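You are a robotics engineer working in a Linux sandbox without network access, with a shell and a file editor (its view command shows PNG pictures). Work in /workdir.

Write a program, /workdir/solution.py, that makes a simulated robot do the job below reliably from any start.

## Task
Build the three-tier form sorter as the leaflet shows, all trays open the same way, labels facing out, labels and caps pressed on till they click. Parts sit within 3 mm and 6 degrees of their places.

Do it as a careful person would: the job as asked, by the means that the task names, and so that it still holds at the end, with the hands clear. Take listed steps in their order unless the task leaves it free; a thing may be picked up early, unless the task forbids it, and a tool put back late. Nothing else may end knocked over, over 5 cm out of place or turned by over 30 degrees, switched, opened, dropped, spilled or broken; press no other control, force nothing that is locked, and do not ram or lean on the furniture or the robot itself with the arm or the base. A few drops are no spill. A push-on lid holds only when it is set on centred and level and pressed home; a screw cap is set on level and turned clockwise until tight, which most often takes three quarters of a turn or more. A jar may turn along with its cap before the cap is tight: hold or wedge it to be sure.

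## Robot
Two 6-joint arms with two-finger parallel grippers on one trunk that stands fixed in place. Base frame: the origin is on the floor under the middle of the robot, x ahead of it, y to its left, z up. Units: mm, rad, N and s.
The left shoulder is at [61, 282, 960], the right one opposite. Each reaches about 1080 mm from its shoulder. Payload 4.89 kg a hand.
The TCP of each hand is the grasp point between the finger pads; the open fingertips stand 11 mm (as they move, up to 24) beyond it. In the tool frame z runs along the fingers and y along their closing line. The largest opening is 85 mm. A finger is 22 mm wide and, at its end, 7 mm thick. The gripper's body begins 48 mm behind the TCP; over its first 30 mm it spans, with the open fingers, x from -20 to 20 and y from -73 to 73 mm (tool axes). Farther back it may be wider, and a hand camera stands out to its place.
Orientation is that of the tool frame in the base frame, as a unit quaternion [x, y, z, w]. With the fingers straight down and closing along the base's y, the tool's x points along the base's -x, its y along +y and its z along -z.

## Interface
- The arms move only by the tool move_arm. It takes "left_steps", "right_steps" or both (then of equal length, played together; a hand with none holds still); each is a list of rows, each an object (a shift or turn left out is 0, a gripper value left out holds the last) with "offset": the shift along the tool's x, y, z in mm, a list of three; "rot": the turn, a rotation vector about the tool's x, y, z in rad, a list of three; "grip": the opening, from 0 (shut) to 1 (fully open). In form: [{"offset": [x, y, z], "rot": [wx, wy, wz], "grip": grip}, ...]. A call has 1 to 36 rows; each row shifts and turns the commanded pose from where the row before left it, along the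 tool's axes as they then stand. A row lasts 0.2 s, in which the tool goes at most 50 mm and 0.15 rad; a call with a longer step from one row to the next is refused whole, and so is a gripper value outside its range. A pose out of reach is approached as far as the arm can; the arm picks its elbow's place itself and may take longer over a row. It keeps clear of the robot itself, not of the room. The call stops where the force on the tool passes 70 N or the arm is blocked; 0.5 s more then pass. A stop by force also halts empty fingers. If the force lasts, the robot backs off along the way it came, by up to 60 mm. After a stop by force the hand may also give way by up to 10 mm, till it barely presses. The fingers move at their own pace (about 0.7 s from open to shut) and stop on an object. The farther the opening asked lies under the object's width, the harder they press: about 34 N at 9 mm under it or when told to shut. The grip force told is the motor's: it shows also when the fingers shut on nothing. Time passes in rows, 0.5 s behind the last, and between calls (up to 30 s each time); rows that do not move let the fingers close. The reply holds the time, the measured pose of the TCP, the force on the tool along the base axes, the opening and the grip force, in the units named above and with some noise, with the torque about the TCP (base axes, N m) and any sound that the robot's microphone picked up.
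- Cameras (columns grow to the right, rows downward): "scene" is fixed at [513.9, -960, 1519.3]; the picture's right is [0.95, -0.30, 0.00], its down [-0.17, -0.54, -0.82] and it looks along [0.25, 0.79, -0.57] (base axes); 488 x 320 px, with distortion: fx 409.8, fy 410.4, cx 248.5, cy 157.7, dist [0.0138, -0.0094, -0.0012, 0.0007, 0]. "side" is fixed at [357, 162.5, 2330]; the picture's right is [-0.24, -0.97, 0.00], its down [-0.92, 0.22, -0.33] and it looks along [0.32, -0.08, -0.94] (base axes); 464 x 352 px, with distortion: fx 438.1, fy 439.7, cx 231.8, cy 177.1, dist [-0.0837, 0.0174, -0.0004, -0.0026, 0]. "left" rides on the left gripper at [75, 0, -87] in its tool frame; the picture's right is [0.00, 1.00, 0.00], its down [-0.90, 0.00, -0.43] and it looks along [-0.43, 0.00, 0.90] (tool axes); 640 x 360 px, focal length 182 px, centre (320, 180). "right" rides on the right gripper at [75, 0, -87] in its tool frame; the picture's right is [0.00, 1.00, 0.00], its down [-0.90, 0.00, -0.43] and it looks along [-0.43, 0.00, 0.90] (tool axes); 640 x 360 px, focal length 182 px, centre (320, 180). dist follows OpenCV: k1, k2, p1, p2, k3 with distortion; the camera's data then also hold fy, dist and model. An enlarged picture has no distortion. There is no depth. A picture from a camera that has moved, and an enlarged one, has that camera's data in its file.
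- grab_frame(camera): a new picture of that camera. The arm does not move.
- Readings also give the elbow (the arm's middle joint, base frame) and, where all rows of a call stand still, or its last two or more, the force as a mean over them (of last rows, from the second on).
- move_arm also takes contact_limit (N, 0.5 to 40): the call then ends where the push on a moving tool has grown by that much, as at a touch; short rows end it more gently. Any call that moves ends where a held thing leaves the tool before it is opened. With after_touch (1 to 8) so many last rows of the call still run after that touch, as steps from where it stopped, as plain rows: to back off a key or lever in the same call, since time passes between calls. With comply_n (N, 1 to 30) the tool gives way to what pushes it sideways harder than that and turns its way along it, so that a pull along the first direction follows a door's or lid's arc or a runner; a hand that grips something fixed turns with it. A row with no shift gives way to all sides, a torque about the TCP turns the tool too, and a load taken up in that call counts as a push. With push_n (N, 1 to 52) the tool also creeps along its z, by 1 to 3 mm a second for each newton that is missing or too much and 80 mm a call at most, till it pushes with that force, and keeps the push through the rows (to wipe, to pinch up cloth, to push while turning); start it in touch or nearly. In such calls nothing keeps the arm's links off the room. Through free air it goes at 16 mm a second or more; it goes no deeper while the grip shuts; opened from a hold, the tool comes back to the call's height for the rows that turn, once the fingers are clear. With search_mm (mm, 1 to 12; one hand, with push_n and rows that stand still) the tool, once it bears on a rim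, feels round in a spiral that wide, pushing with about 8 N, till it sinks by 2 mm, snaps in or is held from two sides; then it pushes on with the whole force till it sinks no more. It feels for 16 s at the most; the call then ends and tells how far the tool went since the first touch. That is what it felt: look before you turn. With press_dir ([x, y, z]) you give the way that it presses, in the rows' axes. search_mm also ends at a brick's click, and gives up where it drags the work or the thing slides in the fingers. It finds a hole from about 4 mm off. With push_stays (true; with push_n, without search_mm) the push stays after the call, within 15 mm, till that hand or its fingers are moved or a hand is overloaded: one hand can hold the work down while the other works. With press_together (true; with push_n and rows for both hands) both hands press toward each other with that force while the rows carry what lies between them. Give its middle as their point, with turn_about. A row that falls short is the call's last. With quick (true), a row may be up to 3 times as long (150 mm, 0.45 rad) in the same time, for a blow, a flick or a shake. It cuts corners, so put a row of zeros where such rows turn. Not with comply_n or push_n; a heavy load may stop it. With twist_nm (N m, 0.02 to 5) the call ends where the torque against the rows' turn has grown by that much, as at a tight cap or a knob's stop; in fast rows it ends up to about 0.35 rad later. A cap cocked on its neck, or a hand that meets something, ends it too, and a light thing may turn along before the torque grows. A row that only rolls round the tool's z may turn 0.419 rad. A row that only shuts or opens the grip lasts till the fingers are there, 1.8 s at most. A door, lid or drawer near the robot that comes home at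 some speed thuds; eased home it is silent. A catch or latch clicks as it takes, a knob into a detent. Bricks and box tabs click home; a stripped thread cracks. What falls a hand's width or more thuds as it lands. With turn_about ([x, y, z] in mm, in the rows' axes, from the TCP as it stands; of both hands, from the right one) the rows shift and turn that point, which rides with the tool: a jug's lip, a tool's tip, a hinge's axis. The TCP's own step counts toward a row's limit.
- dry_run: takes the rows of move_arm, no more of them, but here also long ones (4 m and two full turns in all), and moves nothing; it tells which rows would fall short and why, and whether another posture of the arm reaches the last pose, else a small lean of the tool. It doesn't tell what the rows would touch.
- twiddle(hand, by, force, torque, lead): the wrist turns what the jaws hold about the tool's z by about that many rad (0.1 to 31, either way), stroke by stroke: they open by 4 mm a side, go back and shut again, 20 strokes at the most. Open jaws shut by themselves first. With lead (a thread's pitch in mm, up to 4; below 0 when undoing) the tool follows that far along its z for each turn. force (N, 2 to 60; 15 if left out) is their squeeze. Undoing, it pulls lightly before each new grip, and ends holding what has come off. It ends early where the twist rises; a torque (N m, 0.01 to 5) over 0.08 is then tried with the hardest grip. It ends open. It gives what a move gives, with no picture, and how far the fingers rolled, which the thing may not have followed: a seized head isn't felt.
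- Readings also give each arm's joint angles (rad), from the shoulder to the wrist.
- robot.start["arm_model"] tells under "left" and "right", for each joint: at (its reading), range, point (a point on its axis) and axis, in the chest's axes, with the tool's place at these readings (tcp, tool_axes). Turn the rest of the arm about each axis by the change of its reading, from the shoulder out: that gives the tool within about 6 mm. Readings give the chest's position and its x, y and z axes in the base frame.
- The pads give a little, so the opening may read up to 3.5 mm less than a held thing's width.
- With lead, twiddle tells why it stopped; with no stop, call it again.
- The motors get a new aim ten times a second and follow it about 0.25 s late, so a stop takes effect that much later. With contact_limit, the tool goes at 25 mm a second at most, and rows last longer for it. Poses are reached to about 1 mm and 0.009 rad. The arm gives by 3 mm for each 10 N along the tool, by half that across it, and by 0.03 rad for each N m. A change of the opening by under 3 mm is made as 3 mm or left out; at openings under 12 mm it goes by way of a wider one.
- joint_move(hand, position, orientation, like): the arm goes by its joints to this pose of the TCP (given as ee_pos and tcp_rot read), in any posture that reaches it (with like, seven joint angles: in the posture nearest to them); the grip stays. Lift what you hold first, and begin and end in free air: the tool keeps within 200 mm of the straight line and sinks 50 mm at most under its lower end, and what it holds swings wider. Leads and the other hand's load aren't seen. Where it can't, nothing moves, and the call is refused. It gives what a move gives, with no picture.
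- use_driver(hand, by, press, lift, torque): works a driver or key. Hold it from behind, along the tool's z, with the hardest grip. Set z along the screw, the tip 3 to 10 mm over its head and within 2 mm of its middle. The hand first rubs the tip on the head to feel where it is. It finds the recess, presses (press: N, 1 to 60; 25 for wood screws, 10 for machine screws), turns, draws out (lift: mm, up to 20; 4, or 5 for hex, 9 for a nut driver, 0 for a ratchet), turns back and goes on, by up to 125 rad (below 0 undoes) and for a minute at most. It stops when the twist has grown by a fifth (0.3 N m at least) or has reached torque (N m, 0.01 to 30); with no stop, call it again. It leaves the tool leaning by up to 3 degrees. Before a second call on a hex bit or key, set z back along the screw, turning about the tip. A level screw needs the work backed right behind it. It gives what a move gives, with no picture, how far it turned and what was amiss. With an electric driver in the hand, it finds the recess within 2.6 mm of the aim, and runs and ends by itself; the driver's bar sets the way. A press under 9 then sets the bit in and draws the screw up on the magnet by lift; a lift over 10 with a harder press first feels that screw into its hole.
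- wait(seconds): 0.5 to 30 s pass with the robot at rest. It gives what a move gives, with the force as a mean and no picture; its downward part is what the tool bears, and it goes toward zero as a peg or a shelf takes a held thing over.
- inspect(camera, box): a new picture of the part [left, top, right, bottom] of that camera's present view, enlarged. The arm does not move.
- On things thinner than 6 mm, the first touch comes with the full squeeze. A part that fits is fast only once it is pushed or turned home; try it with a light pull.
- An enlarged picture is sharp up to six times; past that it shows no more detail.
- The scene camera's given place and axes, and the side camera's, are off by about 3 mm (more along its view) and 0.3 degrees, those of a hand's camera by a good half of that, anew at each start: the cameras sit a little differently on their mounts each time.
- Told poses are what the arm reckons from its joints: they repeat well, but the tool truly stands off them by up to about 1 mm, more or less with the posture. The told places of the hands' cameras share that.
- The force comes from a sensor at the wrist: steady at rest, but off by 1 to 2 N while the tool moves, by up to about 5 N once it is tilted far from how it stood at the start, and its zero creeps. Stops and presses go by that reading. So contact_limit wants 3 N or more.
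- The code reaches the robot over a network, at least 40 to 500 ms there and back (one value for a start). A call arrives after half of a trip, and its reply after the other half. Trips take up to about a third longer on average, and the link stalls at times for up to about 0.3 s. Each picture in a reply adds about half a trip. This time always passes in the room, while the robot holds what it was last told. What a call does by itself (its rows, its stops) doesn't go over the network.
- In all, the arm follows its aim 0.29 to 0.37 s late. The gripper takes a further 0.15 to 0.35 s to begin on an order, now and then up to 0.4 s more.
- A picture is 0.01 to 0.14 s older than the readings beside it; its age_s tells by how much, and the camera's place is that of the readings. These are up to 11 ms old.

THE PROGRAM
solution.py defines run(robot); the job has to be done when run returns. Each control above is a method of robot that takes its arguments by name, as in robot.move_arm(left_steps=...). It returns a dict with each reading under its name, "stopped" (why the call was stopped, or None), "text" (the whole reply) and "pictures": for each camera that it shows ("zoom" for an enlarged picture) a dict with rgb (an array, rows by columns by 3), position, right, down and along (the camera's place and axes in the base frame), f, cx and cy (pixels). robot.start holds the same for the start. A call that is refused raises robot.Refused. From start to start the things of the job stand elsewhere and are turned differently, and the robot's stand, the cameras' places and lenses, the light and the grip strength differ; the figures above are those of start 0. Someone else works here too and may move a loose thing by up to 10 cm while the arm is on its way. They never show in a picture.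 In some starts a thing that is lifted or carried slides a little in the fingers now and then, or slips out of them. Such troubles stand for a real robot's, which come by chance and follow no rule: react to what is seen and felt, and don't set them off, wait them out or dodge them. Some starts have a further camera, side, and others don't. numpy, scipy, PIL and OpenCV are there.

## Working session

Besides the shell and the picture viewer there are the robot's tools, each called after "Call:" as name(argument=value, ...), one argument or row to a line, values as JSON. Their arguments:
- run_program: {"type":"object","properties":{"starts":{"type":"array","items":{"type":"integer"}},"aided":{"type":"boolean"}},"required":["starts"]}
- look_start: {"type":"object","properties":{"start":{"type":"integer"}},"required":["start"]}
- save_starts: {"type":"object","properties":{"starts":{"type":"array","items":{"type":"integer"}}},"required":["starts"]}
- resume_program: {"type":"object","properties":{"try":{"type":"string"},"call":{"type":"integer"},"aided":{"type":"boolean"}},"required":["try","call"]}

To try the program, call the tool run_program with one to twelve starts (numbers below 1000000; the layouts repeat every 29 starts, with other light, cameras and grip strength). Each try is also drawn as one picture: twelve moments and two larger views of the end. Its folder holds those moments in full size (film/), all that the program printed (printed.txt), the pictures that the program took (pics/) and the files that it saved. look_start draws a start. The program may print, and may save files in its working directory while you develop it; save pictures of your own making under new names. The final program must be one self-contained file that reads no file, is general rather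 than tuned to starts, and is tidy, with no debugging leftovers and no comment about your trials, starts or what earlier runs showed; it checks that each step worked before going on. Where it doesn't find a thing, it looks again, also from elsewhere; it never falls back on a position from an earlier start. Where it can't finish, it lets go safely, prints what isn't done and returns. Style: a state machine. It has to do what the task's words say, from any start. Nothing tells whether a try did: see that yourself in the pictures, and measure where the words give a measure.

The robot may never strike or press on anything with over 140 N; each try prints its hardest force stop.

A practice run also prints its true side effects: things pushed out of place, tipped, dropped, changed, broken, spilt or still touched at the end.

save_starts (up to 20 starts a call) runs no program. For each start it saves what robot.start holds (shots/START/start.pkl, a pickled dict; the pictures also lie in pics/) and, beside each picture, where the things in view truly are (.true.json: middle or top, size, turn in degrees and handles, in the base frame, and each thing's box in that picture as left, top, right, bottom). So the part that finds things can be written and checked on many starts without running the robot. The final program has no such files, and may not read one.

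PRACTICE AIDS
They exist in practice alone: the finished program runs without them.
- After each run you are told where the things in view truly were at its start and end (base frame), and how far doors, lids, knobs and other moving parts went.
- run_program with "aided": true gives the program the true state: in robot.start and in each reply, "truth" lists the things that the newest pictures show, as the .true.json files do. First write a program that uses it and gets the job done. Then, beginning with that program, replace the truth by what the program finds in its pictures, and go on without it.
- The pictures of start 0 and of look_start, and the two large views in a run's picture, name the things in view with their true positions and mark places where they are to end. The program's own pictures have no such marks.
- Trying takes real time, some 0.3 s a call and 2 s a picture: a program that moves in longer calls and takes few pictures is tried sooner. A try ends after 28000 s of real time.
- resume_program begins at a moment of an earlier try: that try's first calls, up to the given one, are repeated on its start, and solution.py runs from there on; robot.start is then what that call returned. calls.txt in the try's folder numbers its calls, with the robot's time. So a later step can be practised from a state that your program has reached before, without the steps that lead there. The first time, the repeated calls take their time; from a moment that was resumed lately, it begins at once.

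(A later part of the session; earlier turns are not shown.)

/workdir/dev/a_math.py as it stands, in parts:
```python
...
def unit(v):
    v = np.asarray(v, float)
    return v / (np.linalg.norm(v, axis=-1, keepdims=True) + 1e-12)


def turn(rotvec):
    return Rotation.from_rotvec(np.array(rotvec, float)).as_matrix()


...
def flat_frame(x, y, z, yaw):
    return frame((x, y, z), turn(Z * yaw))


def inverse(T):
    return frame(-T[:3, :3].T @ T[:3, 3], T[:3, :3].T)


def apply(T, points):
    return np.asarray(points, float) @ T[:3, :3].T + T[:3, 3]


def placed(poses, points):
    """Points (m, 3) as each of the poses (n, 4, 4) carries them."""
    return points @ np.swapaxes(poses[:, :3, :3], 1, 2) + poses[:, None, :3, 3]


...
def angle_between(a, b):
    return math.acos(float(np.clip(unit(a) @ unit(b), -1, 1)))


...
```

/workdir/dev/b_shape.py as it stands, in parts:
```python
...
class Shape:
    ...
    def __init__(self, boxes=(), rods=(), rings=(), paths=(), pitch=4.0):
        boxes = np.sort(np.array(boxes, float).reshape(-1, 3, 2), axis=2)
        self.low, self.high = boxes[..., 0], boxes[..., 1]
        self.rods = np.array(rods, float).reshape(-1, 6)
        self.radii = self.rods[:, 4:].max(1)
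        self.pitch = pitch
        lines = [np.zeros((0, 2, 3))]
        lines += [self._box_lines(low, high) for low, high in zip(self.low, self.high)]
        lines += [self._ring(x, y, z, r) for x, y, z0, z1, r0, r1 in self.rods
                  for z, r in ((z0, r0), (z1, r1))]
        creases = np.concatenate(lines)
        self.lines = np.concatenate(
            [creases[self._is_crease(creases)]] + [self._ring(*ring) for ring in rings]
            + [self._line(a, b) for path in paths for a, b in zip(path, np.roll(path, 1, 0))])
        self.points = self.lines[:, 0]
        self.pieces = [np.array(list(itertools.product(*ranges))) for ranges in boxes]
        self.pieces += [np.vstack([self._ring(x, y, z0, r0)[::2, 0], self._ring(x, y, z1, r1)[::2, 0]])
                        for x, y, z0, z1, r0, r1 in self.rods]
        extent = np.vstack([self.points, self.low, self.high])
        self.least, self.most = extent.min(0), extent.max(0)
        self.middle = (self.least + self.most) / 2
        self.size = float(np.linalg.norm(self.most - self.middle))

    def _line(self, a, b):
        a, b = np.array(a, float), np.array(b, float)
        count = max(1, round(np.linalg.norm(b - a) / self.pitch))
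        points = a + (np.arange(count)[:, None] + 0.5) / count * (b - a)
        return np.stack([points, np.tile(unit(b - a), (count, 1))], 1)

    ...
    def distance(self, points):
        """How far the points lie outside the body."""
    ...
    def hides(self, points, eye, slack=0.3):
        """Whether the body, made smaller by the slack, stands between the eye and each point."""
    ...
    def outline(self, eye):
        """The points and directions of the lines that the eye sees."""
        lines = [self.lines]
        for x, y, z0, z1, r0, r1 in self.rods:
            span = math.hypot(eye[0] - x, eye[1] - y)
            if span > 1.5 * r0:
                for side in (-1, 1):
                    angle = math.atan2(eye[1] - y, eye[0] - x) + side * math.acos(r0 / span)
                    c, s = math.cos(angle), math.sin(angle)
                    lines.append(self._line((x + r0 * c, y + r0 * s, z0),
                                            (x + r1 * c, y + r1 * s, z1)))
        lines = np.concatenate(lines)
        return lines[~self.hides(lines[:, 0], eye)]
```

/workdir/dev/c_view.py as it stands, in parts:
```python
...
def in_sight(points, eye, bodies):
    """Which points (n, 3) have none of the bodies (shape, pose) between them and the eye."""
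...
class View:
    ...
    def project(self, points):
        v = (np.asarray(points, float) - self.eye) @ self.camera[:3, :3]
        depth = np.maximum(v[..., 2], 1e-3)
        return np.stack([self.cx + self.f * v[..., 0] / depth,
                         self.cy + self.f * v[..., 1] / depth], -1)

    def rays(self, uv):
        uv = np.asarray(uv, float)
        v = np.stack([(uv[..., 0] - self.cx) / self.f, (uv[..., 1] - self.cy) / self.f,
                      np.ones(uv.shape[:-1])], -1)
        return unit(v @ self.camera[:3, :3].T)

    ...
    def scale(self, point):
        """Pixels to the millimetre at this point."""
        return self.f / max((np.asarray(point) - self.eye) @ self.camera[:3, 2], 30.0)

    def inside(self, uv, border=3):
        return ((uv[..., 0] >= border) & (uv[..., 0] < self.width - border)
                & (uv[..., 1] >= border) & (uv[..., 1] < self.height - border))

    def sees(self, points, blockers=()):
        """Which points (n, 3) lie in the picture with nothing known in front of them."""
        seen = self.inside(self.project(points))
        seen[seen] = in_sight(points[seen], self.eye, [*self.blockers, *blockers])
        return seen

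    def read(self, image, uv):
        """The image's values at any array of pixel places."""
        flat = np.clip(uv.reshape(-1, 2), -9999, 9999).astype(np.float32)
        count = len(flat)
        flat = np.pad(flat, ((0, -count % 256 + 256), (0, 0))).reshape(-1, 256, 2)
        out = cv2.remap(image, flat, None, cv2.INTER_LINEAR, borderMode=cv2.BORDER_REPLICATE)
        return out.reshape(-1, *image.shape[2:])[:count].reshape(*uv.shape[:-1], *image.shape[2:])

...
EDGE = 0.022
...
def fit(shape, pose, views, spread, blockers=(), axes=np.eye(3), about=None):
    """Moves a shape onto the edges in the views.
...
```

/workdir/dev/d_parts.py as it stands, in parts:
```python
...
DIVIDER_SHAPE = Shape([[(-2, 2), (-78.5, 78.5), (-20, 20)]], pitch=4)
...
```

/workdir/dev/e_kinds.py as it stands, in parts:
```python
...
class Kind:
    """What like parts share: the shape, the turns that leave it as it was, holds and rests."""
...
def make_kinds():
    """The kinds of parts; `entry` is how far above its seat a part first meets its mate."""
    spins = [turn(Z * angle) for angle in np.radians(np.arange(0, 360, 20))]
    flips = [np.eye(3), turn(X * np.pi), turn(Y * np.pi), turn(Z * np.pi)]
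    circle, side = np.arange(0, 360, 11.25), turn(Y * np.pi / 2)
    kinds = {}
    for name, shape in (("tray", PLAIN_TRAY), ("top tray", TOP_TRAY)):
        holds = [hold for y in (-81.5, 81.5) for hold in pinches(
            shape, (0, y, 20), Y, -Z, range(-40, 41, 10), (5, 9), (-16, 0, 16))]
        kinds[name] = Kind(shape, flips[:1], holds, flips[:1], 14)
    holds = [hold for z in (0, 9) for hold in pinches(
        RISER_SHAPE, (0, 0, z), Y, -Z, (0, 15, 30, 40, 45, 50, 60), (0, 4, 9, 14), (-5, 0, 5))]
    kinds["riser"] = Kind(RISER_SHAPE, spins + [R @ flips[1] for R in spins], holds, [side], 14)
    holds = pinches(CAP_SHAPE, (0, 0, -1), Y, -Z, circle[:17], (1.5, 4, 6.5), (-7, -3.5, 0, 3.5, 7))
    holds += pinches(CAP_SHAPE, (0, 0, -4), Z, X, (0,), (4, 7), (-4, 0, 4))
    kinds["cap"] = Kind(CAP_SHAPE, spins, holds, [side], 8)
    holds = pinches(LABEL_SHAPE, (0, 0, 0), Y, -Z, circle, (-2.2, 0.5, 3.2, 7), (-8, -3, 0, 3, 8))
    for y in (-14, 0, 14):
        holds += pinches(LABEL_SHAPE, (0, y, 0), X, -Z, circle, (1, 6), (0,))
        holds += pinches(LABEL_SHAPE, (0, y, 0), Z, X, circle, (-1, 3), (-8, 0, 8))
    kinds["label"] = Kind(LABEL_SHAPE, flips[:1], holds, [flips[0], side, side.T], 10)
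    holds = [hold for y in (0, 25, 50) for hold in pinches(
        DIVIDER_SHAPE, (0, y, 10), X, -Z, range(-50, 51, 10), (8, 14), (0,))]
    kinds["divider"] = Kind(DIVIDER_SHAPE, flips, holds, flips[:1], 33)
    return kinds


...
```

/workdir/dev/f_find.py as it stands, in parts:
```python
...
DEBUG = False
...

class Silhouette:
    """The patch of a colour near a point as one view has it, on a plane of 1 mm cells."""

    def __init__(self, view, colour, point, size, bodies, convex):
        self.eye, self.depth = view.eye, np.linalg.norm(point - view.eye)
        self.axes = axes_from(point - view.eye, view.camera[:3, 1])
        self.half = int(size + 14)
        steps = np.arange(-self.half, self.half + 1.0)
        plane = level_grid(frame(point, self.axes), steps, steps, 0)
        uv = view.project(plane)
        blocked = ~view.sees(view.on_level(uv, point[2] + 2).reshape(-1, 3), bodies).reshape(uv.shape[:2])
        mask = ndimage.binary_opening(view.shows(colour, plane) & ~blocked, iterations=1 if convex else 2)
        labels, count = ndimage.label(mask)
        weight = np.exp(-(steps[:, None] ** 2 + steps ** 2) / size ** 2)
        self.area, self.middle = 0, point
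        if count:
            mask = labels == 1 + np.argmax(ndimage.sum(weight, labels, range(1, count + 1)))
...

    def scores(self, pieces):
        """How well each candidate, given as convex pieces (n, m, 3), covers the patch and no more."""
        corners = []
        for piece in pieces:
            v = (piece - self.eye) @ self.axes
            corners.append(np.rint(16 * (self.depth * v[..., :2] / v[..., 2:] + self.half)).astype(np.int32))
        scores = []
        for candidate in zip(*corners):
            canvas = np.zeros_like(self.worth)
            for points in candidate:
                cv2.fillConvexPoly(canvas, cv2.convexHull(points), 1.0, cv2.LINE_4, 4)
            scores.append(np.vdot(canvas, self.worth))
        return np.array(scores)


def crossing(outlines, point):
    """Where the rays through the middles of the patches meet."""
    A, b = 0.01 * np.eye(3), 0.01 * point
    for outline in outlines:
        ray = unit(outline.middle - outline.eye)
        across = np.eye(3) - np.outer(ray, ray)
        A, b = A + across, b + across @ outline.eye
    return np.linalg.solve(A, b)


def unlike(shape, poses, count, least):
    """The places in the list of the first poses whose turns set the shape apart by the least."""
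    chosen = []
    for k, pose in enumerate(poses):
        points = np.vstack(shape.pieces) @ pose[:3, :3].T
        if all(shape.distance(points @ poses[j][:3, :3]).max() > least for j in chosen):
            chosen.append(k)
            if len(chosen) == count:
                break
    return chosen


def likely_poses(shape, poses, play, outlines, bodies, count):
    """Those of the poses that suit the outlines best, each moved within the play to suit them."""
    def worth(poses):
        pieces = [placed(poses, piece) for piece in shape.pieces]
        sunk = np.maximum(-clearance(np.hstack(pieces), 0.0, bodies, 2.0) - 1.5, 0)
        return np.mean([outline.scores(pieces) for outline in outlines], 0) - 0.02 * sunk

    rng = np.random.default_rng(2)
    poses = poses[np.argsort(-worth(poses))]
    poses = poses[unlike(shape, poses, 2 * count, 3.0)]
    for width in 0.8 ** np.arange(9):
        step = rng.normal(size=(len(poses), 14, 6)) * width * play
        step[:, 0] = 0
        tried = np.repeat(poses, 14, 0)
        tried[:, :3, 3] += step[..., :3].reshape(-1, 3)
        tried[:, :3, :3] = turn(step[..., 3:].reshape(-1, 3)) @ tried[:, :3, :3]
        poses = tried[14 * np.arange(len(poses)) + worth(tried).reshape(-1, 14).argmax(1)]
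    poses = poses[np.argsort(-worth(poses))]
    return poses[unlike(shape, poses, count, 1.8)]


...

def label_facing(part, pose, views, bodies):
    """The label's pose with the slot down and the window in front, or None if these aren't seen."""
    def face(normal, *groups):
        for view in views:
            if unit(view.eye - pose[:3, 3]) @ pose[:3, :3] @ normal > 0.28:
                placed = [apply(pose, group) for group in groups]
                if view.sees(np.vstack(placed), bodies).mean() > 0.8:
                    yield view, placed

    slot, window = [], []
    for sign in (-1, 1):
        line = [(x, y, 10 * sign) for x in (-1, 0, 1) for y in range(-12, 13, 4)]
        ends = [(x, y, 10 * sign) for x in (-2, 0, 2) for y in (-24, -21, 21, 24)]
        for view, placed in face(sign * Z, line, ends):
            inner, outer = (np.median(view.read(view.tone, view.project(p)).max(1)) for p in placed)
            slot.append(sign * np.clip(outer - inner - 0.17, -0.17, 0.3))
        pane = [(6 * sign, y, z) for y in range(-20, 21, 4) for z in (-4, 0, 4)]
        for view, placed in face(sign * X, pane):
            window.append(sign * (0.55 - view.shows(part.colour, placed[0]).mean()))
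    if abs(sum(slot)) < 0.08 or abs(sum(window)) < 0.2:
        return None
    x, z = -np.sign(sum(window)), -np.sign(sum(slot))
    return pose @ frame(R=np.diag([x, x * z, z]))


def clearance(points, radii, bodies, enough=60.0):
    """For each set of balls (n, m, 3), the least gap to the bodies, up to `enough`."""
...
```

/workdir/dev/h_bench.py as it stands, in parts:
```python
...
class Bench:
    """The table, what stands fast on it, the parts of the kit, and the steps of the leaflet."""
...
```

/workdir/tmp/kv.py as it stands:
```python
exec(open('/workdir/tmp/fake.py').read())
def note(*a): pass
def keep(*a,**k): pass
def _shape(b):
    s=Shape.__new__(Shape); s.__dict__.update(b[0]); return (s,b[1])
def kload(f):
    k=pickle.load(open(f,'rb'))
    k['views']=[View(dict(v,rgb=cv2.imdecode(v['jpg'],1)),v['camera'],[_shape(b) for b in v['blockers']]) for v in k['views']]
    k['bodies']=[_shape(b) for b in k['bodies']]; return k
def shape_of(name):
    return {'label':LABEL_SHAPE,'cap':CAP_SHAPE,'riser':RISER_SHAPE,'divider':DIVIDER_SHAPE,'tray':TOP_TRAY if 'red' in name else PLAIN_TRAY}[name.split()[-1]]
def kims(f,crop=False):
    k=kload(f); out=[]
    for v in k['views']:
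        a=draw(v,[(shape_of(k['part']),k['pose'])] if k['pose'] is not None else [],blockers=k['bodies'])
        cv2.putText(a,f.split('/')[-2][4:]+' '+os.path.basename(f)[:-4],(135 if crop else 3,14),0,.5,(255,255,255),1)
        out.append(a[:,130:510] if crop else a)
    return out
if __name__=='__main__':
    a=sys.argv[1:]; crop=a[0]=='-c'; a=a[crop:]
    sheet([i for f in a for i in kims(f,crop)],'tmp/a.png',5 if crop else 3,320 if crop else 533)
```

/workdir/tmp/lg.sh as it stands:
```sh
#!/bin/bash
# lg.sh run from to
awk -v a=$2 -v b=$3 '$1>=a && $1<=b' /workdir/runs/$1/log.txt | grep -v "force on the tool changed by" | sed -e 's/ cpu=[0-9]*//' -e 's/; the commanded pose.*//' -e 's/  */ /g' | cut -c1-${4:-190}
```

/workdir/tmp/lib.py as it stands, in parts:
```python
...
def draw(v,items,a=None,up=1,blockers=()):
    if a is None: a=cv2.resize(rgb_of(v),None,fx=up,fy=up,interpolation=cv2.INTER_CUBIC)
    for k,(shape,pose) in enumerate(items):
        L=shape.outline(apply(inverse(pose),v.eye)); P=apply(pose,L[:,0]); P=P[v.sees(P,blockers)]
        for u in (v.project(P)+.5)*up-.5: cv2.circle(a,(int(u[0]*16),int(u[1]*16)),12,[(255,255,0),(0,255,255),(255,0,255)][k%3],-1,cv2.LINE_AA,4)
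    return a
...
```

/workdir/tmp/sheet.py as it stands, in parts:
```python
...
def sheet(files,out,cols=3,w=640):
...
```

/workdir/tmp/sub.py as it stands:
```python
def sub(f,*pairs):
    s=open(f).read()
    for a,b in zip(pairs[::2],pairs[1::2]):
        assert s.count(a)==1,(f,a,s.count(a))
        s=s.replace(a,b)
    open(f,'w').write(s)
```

Call:
run_program(
  starts=[5,8,11,12,4,7],
  aided=true,
)

```text
start 5: the program ran to its end; ended at 577 s after 266 calls; force stops 0; side effects: none; picture: runs/021_start5/film.png
truly, at the start (base frame, mm): blue form tray middle [787.0, 52.0, 758.0], turned -83.0 degrees; riser middle [644.0, 425.0, 784.0], turned -85.0 degrees; riser middle [713.0, -342.0, 784.0], turned -85.0 degrees; riser middle [690.0, 429.0, 784.0], turned -85.0 degrees; riser middle [873.0, 446.0, 784.0], turned -85.0 degrees; green form tray middle [773.0, 301.0, 766.0], turned -79.0 degrees; riser middle [759.0, -338.0, 784.0], turned -85.0 degrees; riser middle [736.0, 433.0, 784.0], turned -85.0 degrees; riser middle [942.0, -321.0, 784.0], turned -85.0 degrees; riser middle [805.0, -334.0, 784.0], turned -85.0 degrees; red form tray middle [814.0, -182.0, 766.0], turned -85.0 degrees; divider middle [832.0, -381.0, 768.0], turned 5.0 degrees; blue label clip middle [844.0, 493.0, 758.0], turned 5.0 degrees; green label clip middle [623.0, 514.0, 751.0], turned 115.0 degrees; red label clip middle [707.0, 509.0, 754.0], turned 84.0 degrees; corner cap middle [951.0, 292.0, 749.0], turned -131.0 degrees
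truly, at the end (base frame, mm): blue form tray middle [787.0, 52.0, 758.0], turned -83.0 degrees; riser middle [793.0, 272.0, 759.0], turned -121.0 degrees; riser middle [850.0, -165.0, 759.0], turned -59.0 degrees; riser middle [611.0, 136.0, 747.0], turned 141.0 degrees; riser middle [684.0, 258.0, 759.0], turned 12.0 degrees; green form tray middle [773.0, 301.0, 766.0], turned -79.0 degrees; riser middle [737.0, -50.0, 747.0], turned 113.0 degrees; riser middle [818.0, 333.0, 759.0], turned 157.0 degrees; riser middle [745.0, -76.0, 753.0], turned -30.0 degrees; riser middle [805.0, -334.0, 784.0], turned -86.0 degrees; red form tray middle [814.0, -182.0, 766.0], turned -85.0 degrees; divider middle [828.0, -283.0, 767.0], turned 0.0 degrees; blue label clip middle [763.0, 148.0, 750.0], turned 20.0 degrees; green label clip middle [664.0, 412.0, 769.0], turned 118.0 degrees; red label clip middle [669.0, 593.0, 746.0], turned 94.0 degrees; corner cap middle [951.0, 292.0, 749.0], turned -131.0 degrees

start 8: the program ran to its end; ended at 515 s after 267 calls; force stops 0; side effects: none; picture: runs/021_start8/film.png
truly, at the start (base frame, mm): blue form tray middle [808.0, -33.0, 758.0], turned -96.0 degrees; riser middle [671.0, 361.0, 784.0], turned -93.0 degrees; riser middle [668.0, -450.0, 784.0], turned -83.0 degrees; riser middle [717.0, 359.0, 784.0], turned -93.0 degrees; riser middle [900.0, 349.0, 784.0], turned -93.0 degrees; green form tray middle [777.0, 205.0, 766.0], turned -93.0 degrees; riser middle [713.0, -444.0, 784.0], turned -83.0 degrees; riser middle [763.0, 356.0, 784.0], turned -93.0 degrees; riser middle [896.0, -422.0, 784.0], turned -83.0 degrees; riser middle [759.0, -439.0, 784.0], turned -83.0 degrees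; red form tray middle [764.0, -287.0, 766.0], turned -83.0 degrees; divider middle [788.0, -486.0, 768.0], turned 7.0 degrees; blue label clip middle [1038.0, 262.0, 746.0], turned 97.0 degrees; green label clip middle [674.0, 430.0, 754.0], turned 1.0 degrees; red label clip middle [788.0, 405.0, 758.0], turned -3.0 degrees; corner cap middle [956.0, 231.0, 749.0], turned 94.0 degrees
truly, at the end (base frame, mm): blue form tray middle [808.0, -33.0, 758.0], turned -96.0 degrees; riser middle [894.0, 150.0, 759.0], turned 162.0 degrees; riser middle [837.0, -131.0, 747.0], turned -108.0 degrees; riser middle [802.0, 324.0, 755.0], turned 73.0 degrees; riser middle [881.0, 224.0, 759.0], turned 112.0 degrees; green form tray middle [808.0, 208.0, 766.0], turned -101.0 degrees; riser middle [680.0, -169.0, 749.0], turned 180.0 degrees; riser middle [817.0, 359.0, 784.0], turned -113.0 degrees; riser middle [750.0, -147.0, 747.0], turned -166.0 degrees; riser middle [827.0, -244.0, 759.0], turned -13.0 degrees; red form tray middle [764.0, -287.0, 766.0], turned -83.0 degrees; divider middle [790.0, -486.0, 768.0], turned 7.0 degrees; blue label clip middle [745.0, -74.0, 750.0], turned 172.0 degrees; green label clip middle [737.0, 259.0, 758.0], turned 76.0 degrees; red label clip middle [847.0, 404.0, 758.0], turned -10.0 degrees; corner cap middle [967.0, 225.0, 749.0], turned 101.0 degrees

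start 11: the program ran to its end; ended at 641 s after 277 calls; force stops 0; side effects: none; picture: runs/021_start11/film.png
truly, at the start (base frame, mm): blue form tray middle [807.0, 130.0, 758.0], turned -86.0 degrees; riser middle [640.0, 518.0, 784.0], turned -90.0 degrees; riser middle [690.0, -263.0, 784.0], turned -85.0 degrees; riser middle [686.0, 518.0, 784.0], turned -90.0 degrees; riser middle [870.0, 519.0, 784.0], turned -90.0 degrees; green form tray middle [756.0, 368.0, 766.0], turned -90.0 degrees; riser middle [735.0, -260.0, 784.0], turned -85.0 degrees; riser middle [732.0, 518.0, 784.0], turned -90.0 degrees; riser middle [919.0, -244.0, 784.0], turned -85.0 degrees; riser middle [781.0, -256.0, 784.0], turned -85.0 degrees; red form tray middle [791.0, -104.0, 766.0], turned -85.0 degrees; divider middle [808.0, -304.0, 768.0], turned 5.0 degrees; blue label clip middle [869.0, 570.0, 754.0], turned -153.0 degrees; green label clip middle [808.0, 599.0, 753.0], turned 86.0 degrees; red label clip middle [755.0, 568.0, 758.0], turned 0.0 degrees; corner cap middle [968.0, 471.0, 749.0], turned 34.0 degrees
truly, at the end (base frame, mm): blue form tray middle [807.0, 130.0, 758.0], turned -86.0 degrees; riser middle [849.0, 360.0, 759.0], turned 4.0 degrees; riser middle [822.0, -62.0, 759.0], turned -14.0 degrees; riser middle [690.0, 242.0, 749.0], turned 5.0 degrees; riser middle [832.0, 414.0, 759.0], turned -5.0 degrees; green form tray middle [756.0, 368.0, 766.0], turned -90.0 degrees; riser middle [736.0, -72.0, 759.0], turned 0.0 degrees; riser middle [824.0, 222.0, 747.0], turned 92.0 degrees; riser middle [785.0, -127.0, 759.0], turned 45.0 degrees; riser middle [782.0, -256.0, 784.0], turned -96.0 degrees; red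 form tray middle [791.0, -105.0, 766.0], turned -85.0 degrees; divider middle [807.0, -159.0, 761.0], turned 7.0 degrees; blue label clip middle [787.0, 172.0, 750.0], turned -152.0 degrees; green label clip middle [764.0, 486.0, 763.0], turned 88.0 degrees; red label clip middle [738.0, 13.0, 746.0], turned 15.0 degrees; corner cap middle [968.0, 471.0, 749.0], turned 34.0 degrees

start 12: the program ran to its end; ended at 506 s after 268 calls; force stops 0; side effects: none; picture: runs/021_start12/film.png
truly, at the start (base frame, mm): blue form tray middle [858.0, 0.0, 758.0], turned -94.0 degrees; riser middle [739.0, 398.0, 784.0], turned -95.0 degrees; riser middle [687.0, -374.0, 784.0], turned -91.0 degrees; riser middle [785.0, 394.0, 784.0], turned -95.0 degrees; riser middle [968.0, 377.0, 784.0], turned -95.0 degrees; green form tray middle [840.0, 238.0, 766.0], turned -95.0 degrees; riser middle [733.0, -375.0, 784.0], turned -91.0 degrees; riser middle [830.0, 389.0, 784.0], turned -95.0 degrees; riser middle [917.0, -379.0, 784.0], turned -91.0 degrees; riser middle [779.0, -376.0, 784.0], turned -91.0 degrees; red form tray middle [805.0, -226.0, 766.0], turned -91.0 degrees; divider middle [801.0, -426.0, 768.0], turned -1.0 degrees; blue label clip middle [947.0, 429.0, 758.0], turned -5.0 degrees; green label clip middle [729.0, 454.0, 754.0], turned -42.0 degrees; red label clip middle [858.0, 437.0, 758.0], turned -5.0 degrees; corner cap middle [876.0, 385.0, 767.0], turned 175.0 degrees
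truly, at the end (base frame, mm): blue form tray middle [858.0, 0.0, 758.0], turned -94.0 degrees; riser middle [752.0, 378.0, 785.0], turned -86.0 degrees; riser middle [847.0, -194.0, 759.0], turned -43.0 degrees; riser middle [763.0, -34.0, 751.0], turned -178.0 degrees; riser middle [791.0, 263.0, 759.0], turned 0.0 degrees; green form tray middle [847.0, 221.0, 766.0], turned -96.0 degrees; riser middle [792.0, -198.0, 759.0], turned 155.0 degrees; riser middle [899.0, 196.0, 759.0], turned 20.0 degrees; riser middle [785.0, -157.0, 759.0], turned 121.0 degrees; riser middle [780.0, -361.0, 784.0], turned -87.0 degrees; red form tray middle [807.0, -212.0, 766.0], turned -92.0 degrees; divider middle [878.0, -35.0, 766.0], turned 65.0 degrees; blue label clip middle [960.0, 408.0, 758.0], turned -6.0 degrees; green label clip middle [742.0, 439.0, 754.0], turned -44.0 degrees; red label clip middle [871.0, 420.0, 758.0], turned -9.0 degrees; corner cap middle [887.0, 367.0, 767.0], turned 174.0 degrees

start 4: the program ran to its end; ended at 515 s after 277 calls; force stops 0; side effects: none; picture: runs/021_start4/film.png
truly, at the start (base frame, mm): blue form tray middle [849.0, 73.0, 758.0], turned -89.0 degrees; riser middle [668.0, 447.0, 784.0], turned -85.0 degrees; riser middle [725.0, -317.0, 784.0], turned -85.0 degrees; riser middle [714.0, 451.0, 784.0], turned -85.0 degrees; riser middle [897.0, 467.0, 784.0], turned -85.0 degrees; green form tray middle [795.0, 307.0, 766.0], turned -85.0 degrees; riser middle [771.0, -313.0, 784.0], turned -85.0 degrees; riser middle [760.0, 455.0, 784.0], turned -85.0 degrees; riser middle [954.0, -298.0, 784.0], turned -85.0 degrees; riser middle [817.0, -309.0, 784.0], turned -85.0 degrees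; red form tray middle [827.0, -158.0, 766.0], turned -85.0 degrees; divider middle [843.0, -357.0, 768.0], turned 5.0 degrees; blue label clip middle [1072.0, 452.0, 746.0], turned -16.0 degrees; green label clip middle [878.0, 560.0, 750.0], turned -28.0 degrees; red label clip middle [658.0, 535.0, 751.0], turned 55.0 degrees; corner cap middle [806.0, 459.0, 767.0], turned -175.0 degrees
truly, at the end (base frame, mm): blue form tray middle [849.0, 73.0, 758.0], turned -89.0 degrees; riser middle [852.0, 263.0, 759.0], turned 35.0 degrees; riser middle [866.0, -137.0, 759.0], turned -48.0 degrees; riser middle [762.0, 422.0, 755.0], turned 86.0 degrees; riser middle [748.0, 296.0, 759.0], turned -165.0 degrees; green form tray middle [795.0, 307.0, 766.0], turned -85.0 degrees; riser middle [739.0, -37.0, 749.0], turned 41.0 degrees; riser middle [759.0, 455.0, 784.0], turned -85.0 degrees; riser middle [822.0, -232.0, 759.0], turned -86.0 degrees; riser middle [817.0, -310.0, 784.0], turned -97.0 degrees; red form tray middle [827.0, -158.0, 766.0], turned -85.0 degrees; divider middle [891.0, -93.0, 786.0], turned -4.0 degrees; blue label clip middle [1074.0, 458.0, 746.0], turned -26.0 degrees; green label clip middle [710.0, 286.0, 762.0], turned -39.0 degrees; red label clip middle [656.0, 550.0, 746.0], turned 30.0 degrees; corner cap middle [806.0, 459.0, 767.0], turned -175.0 degrees

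start 7: the program ran to its end; ended at 621 s after 266 calls; force stops 0; side effects: none; picture: runs/021_start7/film.png
truly, at the start (base frame, mm): blue form tray middle [843.0, -8.0, 758.0], turned -88.0 degrees; riser middle [718.0, 381.0, 784.0], turned -91.0 degrees; riser middle [744.0, -414.0, 784.0], turned -86.0 degrees; riser middle [764.0, 380.0, 784.0], turned -91.0 degrees; riser middle [948.0, 378.0, 784.0], turned -91.0 degrees; green form tray middle [831.0, 229.0, 766.0], turned -91.0 degrees; riser middle [790.0, -411.0, 784.0], turned -86.0 degrees; riser middle [810.0, 380.0, 784.0], turned -91.0 degrees; riser middle [974.0, -400.0, 784.0], turned -86.0 degrees; riser middle [836.0, -408.0, 784.0], turned -86.0 degrees; red form tray middle [850.0, -257.0, 766.0], turned -86.0 degrees; divider middle [862.0, -457.0, 768.0], turned 4.0 degrees; blue label clip middle [1084.0, 366.0, 746.0], turned 25.0 degrees; green label clip middle [865.0, 461.0, 751.0], turned 177.0 degrees; red label clip middle [707.0, 426.0, 754.0], turned 25.0 degrees; corner cap middle [1013.0, 347.0, 749.0], turned 38.0 degrees
truly, at the end (base frame, mm): blue form tray middle [843.0, -8.0, 758.0], turned -88.0 degrees; riser middle [896.0, 203.0, 759.0], turned 63.0 degrees; riser middle [882.0, -326.0, 759.0], turned 90.0 degrees; riser middle [785.0, 342.0, 755.0], turned -129.0 degrees; riser middle [787.0, 214.0, 759.0], turned -63.0 degrees; green form tray middle [831.0, 229.0, 766.0], turned -91.0 degrees; riser middle [783.0, -255.0, 759.0], turned -8.0 degrees; riser middle [865.0, 340.0, 755.0], turned 71.0 degrees; riser middle [860.0, -232.0, 759.0], turned -159.0 degrees; riser middle [893.0, -363.0, 755.0], turned 96.0 degrees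; red form tray middle [850.0, -257.0, 766.0], turned -86.0 degrees; divider middle [904.0, -34.0, 765.0], turned 5.0 degrees; blue label clip middle [880.0, 115.0, 751.0], turned -170.0 degrees; green label clip middle [859.0, 276.0, 758.0], turned 79.0 degrees; red label clip middle [707.0, 426.0, 754.0], turned 23.0 degrees; corner cap middle [1013.0, 347.0, 749.0], turned 38.0 degrees
```

```bash
cd /workdir && for s in 8 12; do echo "-- $s"; tmp/lg.sh 021_start$s 25 140 130 | grep -E 'refit|SETB|reply|DROP|gripped True' | grep -v 'stops so far' | awk '!/refit riser \[-?0\.[0-9]* -?0\.[0-9]* /' | head -24; done
```

```text
-- 8
 34 DROP riser [872.0 -156.4 860.0]
 42 DROP riser [710.4 -201.2 860.0]
 50 DROP riser [836.6 -256.2 921.3]
 58 DROP riser [709.6 -114.3 921.3]
 67 DROP riser [870.5 96.8 860.0]
 76 DROP riser [721.2 226.4 860.0]
 82 SETBACK the left arm finds no free way
 91 DROP riser [830.9 235.3 921.3]
 95 refit divider [0.2 -0.2 -0.0] [0.0 -0.0 -0.001] 0.99 106 1.00
 99 SETBACK the right arm finds no free way
 111 refit blue label [0.4 -0.4 -0.5] [-0.0 0.002 0.002] 0.98 74 1.00
 116 reply {'heard': 'thud'}
 117 DROP blue label [777.2 -68.2 829.3]
 125 refit green label [-0.4 0.2 -0.0] [0.001 0.0 -0.001] 0.83 97 1.00
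 131 DROP green label [694.5 200.9 837.6]
 139 refit red label [-0.2 -0.2 -0.2] [-0.001 0.0 -0.007] 0.68 74 1.00
-- 12
 34 DROP riser [829.6 -219.8 860.0]
 42 DROP riser [750.6 -207.7 860.0]
 48 SETBACK the right arm finds no free way
 56 reply {'heard': 'thud'}
 57 DROP riser [795.3 -147.5 921.4]
 61 refit riser [-0.6 -1.2 -0.0] [0.002 0.002 0.0] 0.71 109 1.00
 65 SETBACK the left arm finds no free way
 75 DROP riser [774.4 95.2 860.0]
 84 DROP riser [888.3 246.0 921.4]
 92 DROP riser [774.4 95.2 921.4]
 95 refit divider [-0.2 -0.4 0.0] [-0.001 -0.0 -0.001] 0.96 120 1.00
 100 reply {'heard': 'thud'}
 101 DROP divider [911.5 -61.6 964.4]
 116 refit blue label [0.1 1.3 -0.0] [-0.001 0.0 0.014] 0.38 99 0.55
 120 SETBACK the left arm finds no free way
 129 refit green label [0.7 -3.0 -0.0] [-0.0 0.0 0.058] 0.11 71 0.59
 129 SETBACK the green label is not where it was
 138 refit red label [-0.5 -0.3 -0.3] [-0.0 -0.001 -0.021] 0.65 74 1.00
```

```bash
cd /workdir && cat > tmp/t15.py <<'E'
exec(open('/workdir/tmp/kv.py').read().split("if __name__")[0])
out=[];R=[]
for f in sorted(glob.glob('/workdir/runs/021_start*/k*_examine.pkl')):
    k=pickle.load(open(f,'rb'))
    if k['part']=='divider' and k['views']: out+=kims(f)[:2]; print(f[-30:],k['truth']['centre'],k['truth']['tilt'])
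    if k['part']=='riser' and k['views']: R.append(f)
out=out[:12]+[kims(f)[0] for f in R[::6]]
sheet(out,'tmp/a.png',4,400); print(len(R))
E
python3 tmp/t15.py
```

```text
/021_start11/k0214_examine.pkl [807.0, -159.0, 761.0] 111
/021_start12/k0224_examine.pkl [878.0, -35.0, 766.0] 95
s/021_start4/k0227_examine.pkl [891.0, -93.0, 786.0] 90
s/021_start5/k0204_examine.pkl [828.0, -283.0, 767.0] 25
s/021_start7/k0220_examine.pkl [904.0, -34.0, 765.0] 89
s/021_start8/k0200_examine.pkl [790.0, -486.0, 768.0] 0
48
```

View /workdir/tmp/a.png

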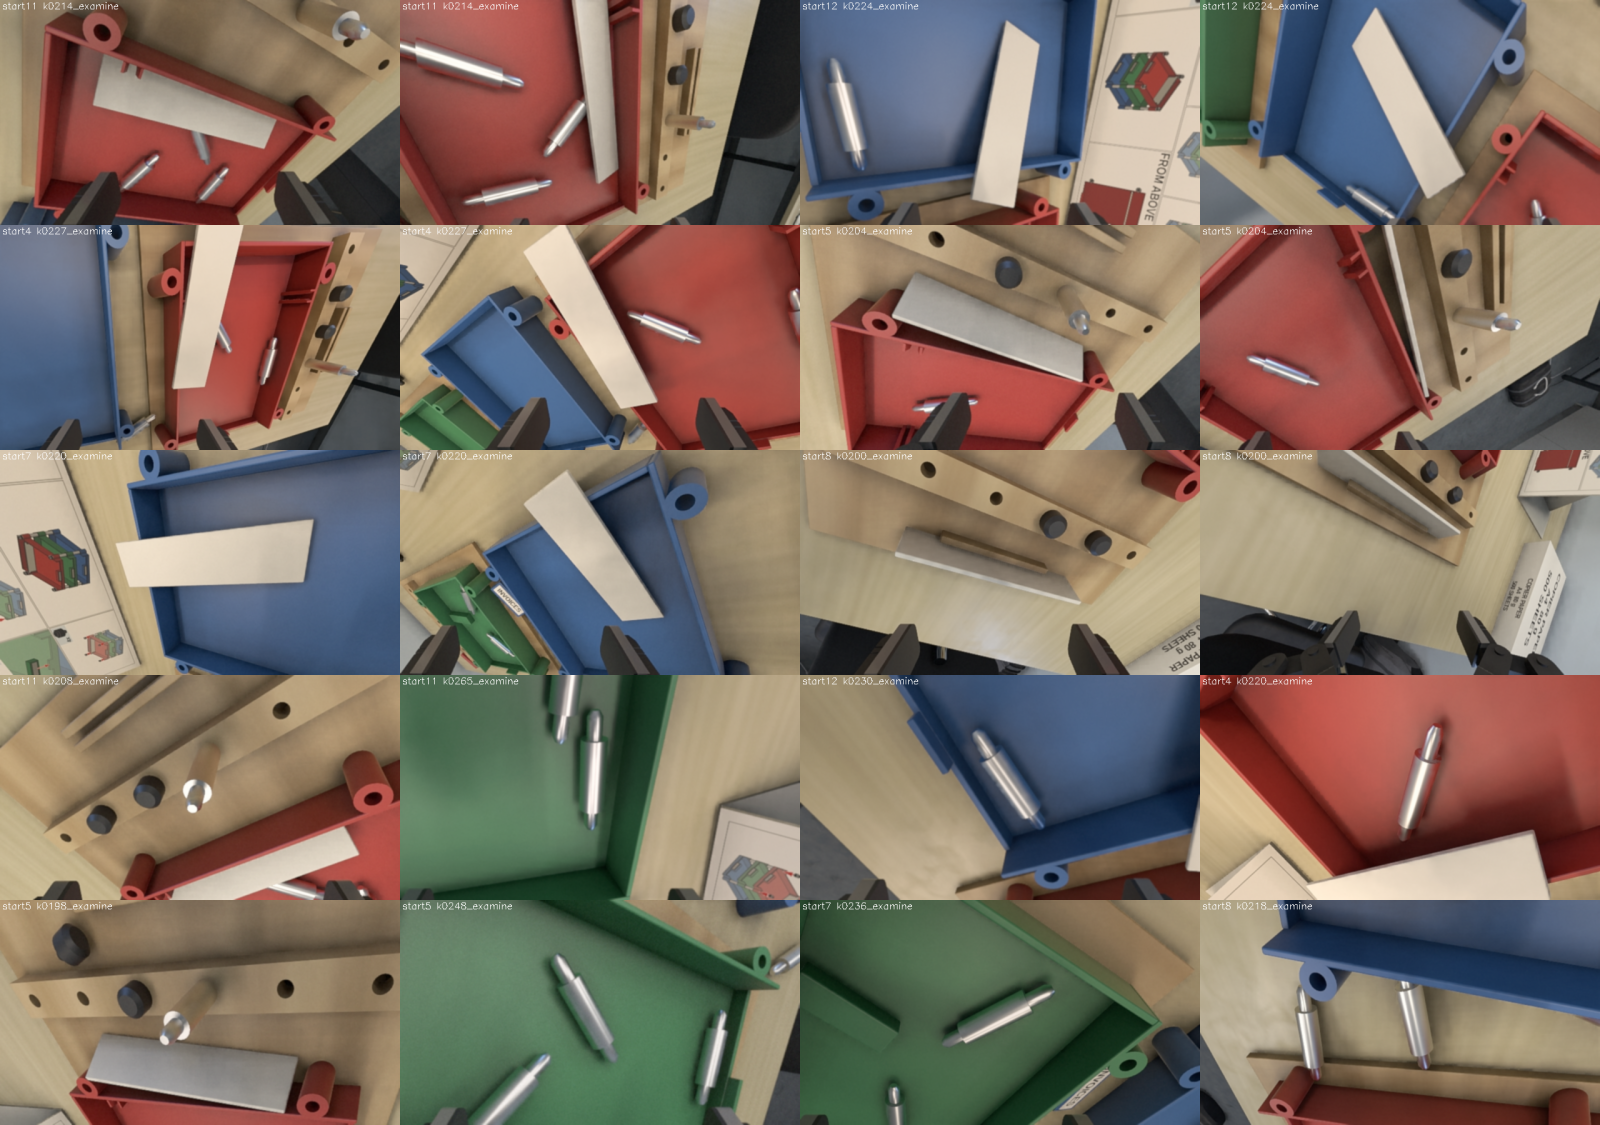

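```bash
cd /workdir && mkdir -p old && cp -r dev old/dev020 && cat > tmp/p1.py <<'E'
exec(open('tmp/sub.py').read())
sub('dev/b_shape.py',
'''        self.size = float(np.linalg.norm(self.most - self.middle))
''','''        self.size = float(np.linalg.norm(self.most - self.middle))
        self.round = len(boxes) == 0
''',
'''        return lines[~self.hides(lines[:, 0], eye)]
''','''        return lines[~self.hides(lines[:, 0], eye)]

    def sketches(self, poses, eye):
        """A few points and directions of its lines, hidden or not, for each of the poses."""
        lines = [(*line, 0.0) for line in self.lines[::1 + len(self.lines) // (14 if self.round else 50)]]
        for x, y, z0, z1, r0, r1 in self.rods if self.round else ():
            lines += [(*line, side * (r0 + r1) / 2) for side in (-1, 1)
                      for line in self._line((x, y, z0), (x, y, z1))[::2]]
        points, along, radii = (np.array(column) for column in zip(*lines))
        points, along = placed(poses, points), along @ np.swapaxes(poses[:, :3, :3], 1, 2)
        return points + radii[:, None] * unit(np.cross(along, points - eye)), along
''')
s=open('dev/f_find.py').read()
a=s.index('class Silhouette'); b=s.index('def crossing'); c=s.index('def likely_poses'); d=s.index('def label_facing')
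sil=s[a:b]
sil=sil.replace('on a plane of 1 mm cells."""','on a plane of small cells."""')
sil=sil.replace('''        self.half = int(size + 14)
        steps = np.arange(-self.half, self.half + 1.0)
''','''        self.cell = grain(size)
        self.half = int(size / self.cell + 14)
        steps = self.cell * np.arange(-self.half, self.half + 1.0)
''')
sil=sil[:sil.index('    def scores')]+'''    def scores(self, shape, poses):
        """How well the shape covers the patch and no more, in each of the poses."""
        corners = []
        for piece in shape.pieces:
            v = (placed(poses, piece) - self.eye) @ self.axes
            cells = self.depth / self.cell * v[..., :2] / v[..., 2:] + self.half
            corners.append(np.rint(16 * cells).astype(np.int32))
        scores = []
        for candidate in zip(*corners):
            canvas = np.zeros_like(self.worth)
            for points in candidate:
                cv2.fillConvexPoly(canvas, cv2.convexHull(points), 1.0, cv2.LINE_4, 4)
            scores.append(np.vdot(canvas, self.worth))
        return np.array(scores)


class Edges:
    """The edges in one view that no known body accounts for, as a field of doubled directions."""

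    def __init__(self, view, point, size, bodies):
        self.view, scale = view, view.scale(point)
        tone = view.tone + 1.7 * (view.tone - view.tone.mean(2, keepdims=True))
        tone = cv2.GaussianBlur(tone, (0, 0), 0.3 * scale)
        down, right = np.gradient(tone, axis=(0, 1))
        field = ((right + 1j * down) ** 2).mean(2)
        field /= np.abs(field) + EDGE ** 2
        grid = np.stack(np.meshgrid(np.arange(4, view.width, 8), np.arange(4, view.height, 8)), -1)
        free = in_sight(view.eye + 150 * view.rays(grid.reshape(-1, 2)), view.eye, view.blockers)
        free = cv2.erode(free.reshape(grid.shape[:2]).astype(np.uint8), None)
        free = cv2.resize(free, (view.width, view.height))
        for shape, pose in bodies:
            lines = shape.outline(apply(inverse(pose), view.eye))
            lines = lines[view.sees(apply(pose, lines[:, 0]), [body for body in bodies if body[1] is not pose])]
            ends = view.project(apply(pose, lines[:, :1] + lines[:, 1:] * [[-4], [4]]))
            cv2.polylines(free, list(np.rint(ends).astype(np.int32)), False, 0, int(1 + 3.5 * scale))
        field = (np.dstack([field.real, field.imag]) * free[..., None]).astype(np.float32)
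        self.field = cv2.GaussianBlur(field, (0, 0), 1.1 * grain(size) * scale)
        self.density = cv2.GaussianBlur(np.linalg.norm(field, axis=2) ** 2, (0, 0), 0.3 * size * scale)

    def wealth(self, points):
        """How rich in such edges the picture is round each point."""
        uv = self.view.project(points)
        return self.view.read(self.density, uv) * self.view.inside(uv)

    def scores(self, shape, poses):
        """How well the shape's lines lie on the edges, in each of the poses."""
        scores = []
        for first in range(0, len(poses), 3000):
            points, along = shape.sketches(poses[first:first + 3000], self.view.eye)
            uv = self.view.project(points)
            way = unit(self.view.project(points + along) - uv)
            field = self.view.read(self.field, uv)
            match = field[..., 0] * (2 * way[..., 0] ** 2 - 1) + field[..., 1] * 2 * way.prod(-1)
            scores.append((match * self.view.inside(uv)).mean(1))
        return 1.6 * math.sqrt(grain(shape.size)) * np.concatenate(scores)


'''
new='''def likely_poses(shape, poses, play, clues, bodies, count):
    """Those of the poses that suit the clues best, each moved within the play to suit them."""
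    def suiting(poses):
        return np.mean([clue.scores(shape, poses) for clue in clues], 0)

    def worth(poses):
        sunk = -clearance(placed(poses, np.vstack(shape.pieces)), 0.0, bodies, 2.0)
        return suiting(poses) - 0.02 * np.maximum(sunk - 1.5, 0)

    rng = np.random.default_rng(2)
    poses = poses[np.argsort(-suiting(poses))[:300]]
    poses = poses[np.argsort(-worth(poses))]
    poses = poses[unlike(shape, poses, 2 * count, 3.0)]
    for width in 0.8 ** np.arange(9):
        step = rng.normal(size=(len(poses), 14, 6)) * width * play
        step[:, 0] = 0
        tried = np.repeat(poses, 14, 0)
        tried[:, :3, 3] += step[..., :3].reshape(-1, 3)
        tried[:, :3, :3] = turn(step[..., 3:].reshape(-1, 3)) @ tried[:, :3, :3]
        poses = tried[14 * np.arange(len(poses)) + worth(tried).reshape(-1, 14).argmax(1)]
    poses = poses[np.argsort(-worth(poses))]
    return poses[unlike(shape, poses, count, 1.8)]


def lying_poses(kind, spots, step):
    """A kind's poses at rest on each of the spots, turned round in steps."""
    turned = np.array([flat_frame(0, 0, 0, yaw) @ rest for rest in kind.rests
                       for yaw in np.arange(0, np.pi, step / grain(kind.shape.size))])
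    poses = np.tile(turned, (len(spots), 1, 1))
    poses[:, :3, 3] += np.repeat(spots, len(turned), 0)
    return poses


def play_of(shape, flat):
    """How far a guess at a lying or leaning pose may be off."""
    shift, angle = 2 * grain(shape.size), 0.12
    return np.array((shift, shift, 0.4, 0.01, 0.01, angle) if flat else (shift,) * 3 + (angle,) * 3)


def spot_by_edges(part, spots, views, bodies):
    """Fits of a part where the views show edges like its own over any of the spots, the best first."""
    shape = part.shape
    clues = [Edges(view, spots.mean(0), shape.size, bodies) for view in views]
    spots = spots[np.argsort(-sum(clue.wealth(spots + 7 * Z) for clue in clues))[:1500]]
    poses = lying_poses(part.kind, spots, 0.17)
    scores, fits = sum(clue.scores(shape, poses) for clue in clues), []
    for _ in range(4):
        pose = poses[scores.argmax()]
        scores[np.linalg.norm(poses[:, :3, 3] - pose[:3, 3], axis=1) < shape.size] = -1
        pose = likely_poses(shape, pose[None], play_of(shape, False), clues, bodies, 1)[0]
        found = fit(shape, pose, views, play_of(shape, False) / 2, bodies)
        suits = np.mean([clue.scores(shape, pose[None])[0] for clue in clues])
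        fits.append(found._replace(share=found.share + 2 * suits))
    return sorted(fits, key=lambda found: -found.share)


Guess = collections.namedtuple("Guess", "pose merit margin flat")


def identify(part, point, spots, views, bodies, by_colour):
    """How a loose part near the point lies, over one of the spots; a Guess, or None.

    It is told by its patch of colour or else by its edges alone. The margin tells by how much the
    merit beats that of any quite different pose.
    """
    shape, reach = part.shape, 0.0 if by_colour else 0.55 * part.shape.size
    for _ in range(2 * by_colour):
        clues = [Silhouette(view, part.colour, point, shape.size, bodies, not shape.round)
                 for view in views if view.sees(point[None])[0]]
        clues = [clue for clue in clues if clue.area > 80]
        if len(clues) < 2:
            return None
        point = crossing(clues, point)
    if not by_colour:
        clues = [Edges(view, point, shape.size, bodies) for view in views]
    away = np.linalg.norm(spots[:, :2] - point[:2], axis=1)
    lying = lying_poses(part.kind, spots[away <= away.min() + 1.3 * reach], 0.15)
    turns = Rotation.random(500 if by_colour else 40000, random_state=2).as_matrix()
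    leaning = np.tile(np.eye(4), (len(turns), 1, 1))
    leaning[:, :3, :3] = turns
    leaning[:, :3, 3] = point - turns @ shape.middle + np.random.default_rng(2).normal(0, reach / 2, (len(turns), 3))
    guesses = []
    for poses, flat, count in ((lying, True, 4), (leaning, False, 6)):
        play = play_of(shape, flat)
        for pose in likely_poses(shape, poses, play, clues, bodies, count):
            found = fit(shape, fit(shape, pose, views, play, bodies).pose, views, play / 2, bodies)
            suits = np.mean([clue.scores(shape, found.pose[None]) for clue in clues])
            gap = abs(clearance(apply(found.pose, np.vstack([*shape.pieces, shape.points]))[None], 0.0, bodies, 4.0)[0])
            merit = found.share + 2 * suits + 0.08 * flat - 0.04 * max(gap - 1.5, 0)
            guesses.append(Guess(found.pose, merit, 0.0, flat))
    guesses.sort(key=lambda guess: -guess.merit)
    rivals = unlike(shape, [guess.pose for guess in guesses], 2, 4.5)[1:]
    if DEBUG: print('     ', ' '.join(f"[{r.merit:.2f} {'F' if r.flat else ''} t{np.degrees(angle_between(r.pose[:3,2],Z)):.0f}]" for r in guesses[:6]))
    return guesses[0]._replace(margin=guesses[0].merit - (guesses[rivals[0]].merit if rivals else 0))


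'''
gr='''def grain(size):
    """How much coarser than for a small part the search for a thing of this size may be."""
    return max(1.0, size / 36)


'''
s=s[:a]+gr+sil+s[b:c]+new+s[d:]
s=s.replace('''        if all(shape.distance(points @ poses[j][:3, :3]).max() > least for j in chosen):''','''        if all(shape.distance(points @ poses[j][:3, :3] + shape.middle).max() > least * grain(shape.size)
               for j in chosen):''').replace('points = np.vstack(shape.pieces) @ pose[:3, :3].T','points = (np.vstack(shape.pieces) - shape.middle) @ pose[:3, :3].T')
s+='''

def open_spots(bodies, point, radius, pitch):
    """Points in a grid round a point, each on the topmost surface of the bodies there."""
    half = int(radius)
    heights = np.zeros((2 * half + 1, 2 * half + 1), np.float32)
    pieces = [apply(pose, piece) for shape, pose in bodies for piece in shape.pieces]
    for piece in sorted(pieces, key=lambda piece: piece[:, 2].max()):
        corners = np.rint(piece[:, :2] - point[:2] + half).astype(np.int32)
        cv2.fillConvexPoly(heights, cv2.convexHull(corners), float(piece[:, 2].max()))
    rows, columns = np.nonzero(heights)
    wanted = ((rows - half) % pitch == 0) & ((columns - half) % pitch == 0)
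    return np.column_stack([columns - half + point[0], rows - half + point[1], heights[rows, columns]])[wanted]
'''
open('dev/f_find.py','w').write(s)
sub('dev/e_kinds.py','Kind(DIVIDER_SHAPE, flips, holds, flips[:1], 33)','Kind(DIVIDER_SHAPE, flips, holds, [flips[0], side], 33)')
E
python3 tmp/p1.py && cat > tmp/t16.py <<'E'
exec(open('/workdir/tmp/kv.py').read().split("if __name__")[0])
B=Bench(); out=[]; name=sys.argv[1]; col=len(sys.argv)>2 and sys.argv[2]=='c'
for f in sorted(glob.glob('/workdir/runs/021_start*/k*_examine.pkl')):
    k=pickle.load(open(f,'rb'))
    if name not in k['part'] or len(k['views'])<2: continue
    k=kload(f); p=next(q for q in B.parts if q.name==k['part']); t=k['truth']; t0=time.time()
    g=identify(p,k['point'],open_spots(k['bodies'],k['point'],p.shape.size,round(3*grain(p.shape.size))),k['views'],k['bodies'],col)
    if g is None: print(f[-26:-12],None); continue
    e=g.pose[:3,3]-t['centre']; tl=np.degrees(np.arccos(abs(g.pose[2,2]))); tt=min(t['tilt'],180-t['tilt'])
    bad=np.abs(e).max()>2.5 or abs(tl-tt)>6
    if bad or name!='riser':
        print(f[-26:-12],t['centre'],tt,'err',e.round(1),round(tl),f"m{g.merit:.2f} {g.margin:.2f} {g.flat} {time.time()-t0:.0f}s",'BAD'*bad)
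    else: print(f"{g.merit:.1f}{'F'*g.flat}",end=' ')
    if bad: out+=[draw(v,[(p.shape,g.pose)],blockers=k['bodies'])[:,100:540] for v in k['views'][:2]]
if out: sheet(out[:24],'tmp/a.png',6,265)
E
python3 tmp/t16.py riser
```

```text
Traceback (most recent call last):
  File "/workdir/tmp/t16.py", line 12, in <module>
    print(f[-26:-12],t['centre'],tt,'err',e.round(1),round(tl),f"m{g.merit:.2f} {g.margin:.2f} {g.flat} {time.time()-t0:.0f}s",'BAD'*bad)
                                                                                                                               ~~~~~^~~~
TypeError: can't multiply sequence by non-int of type 'numpy.bool'
```

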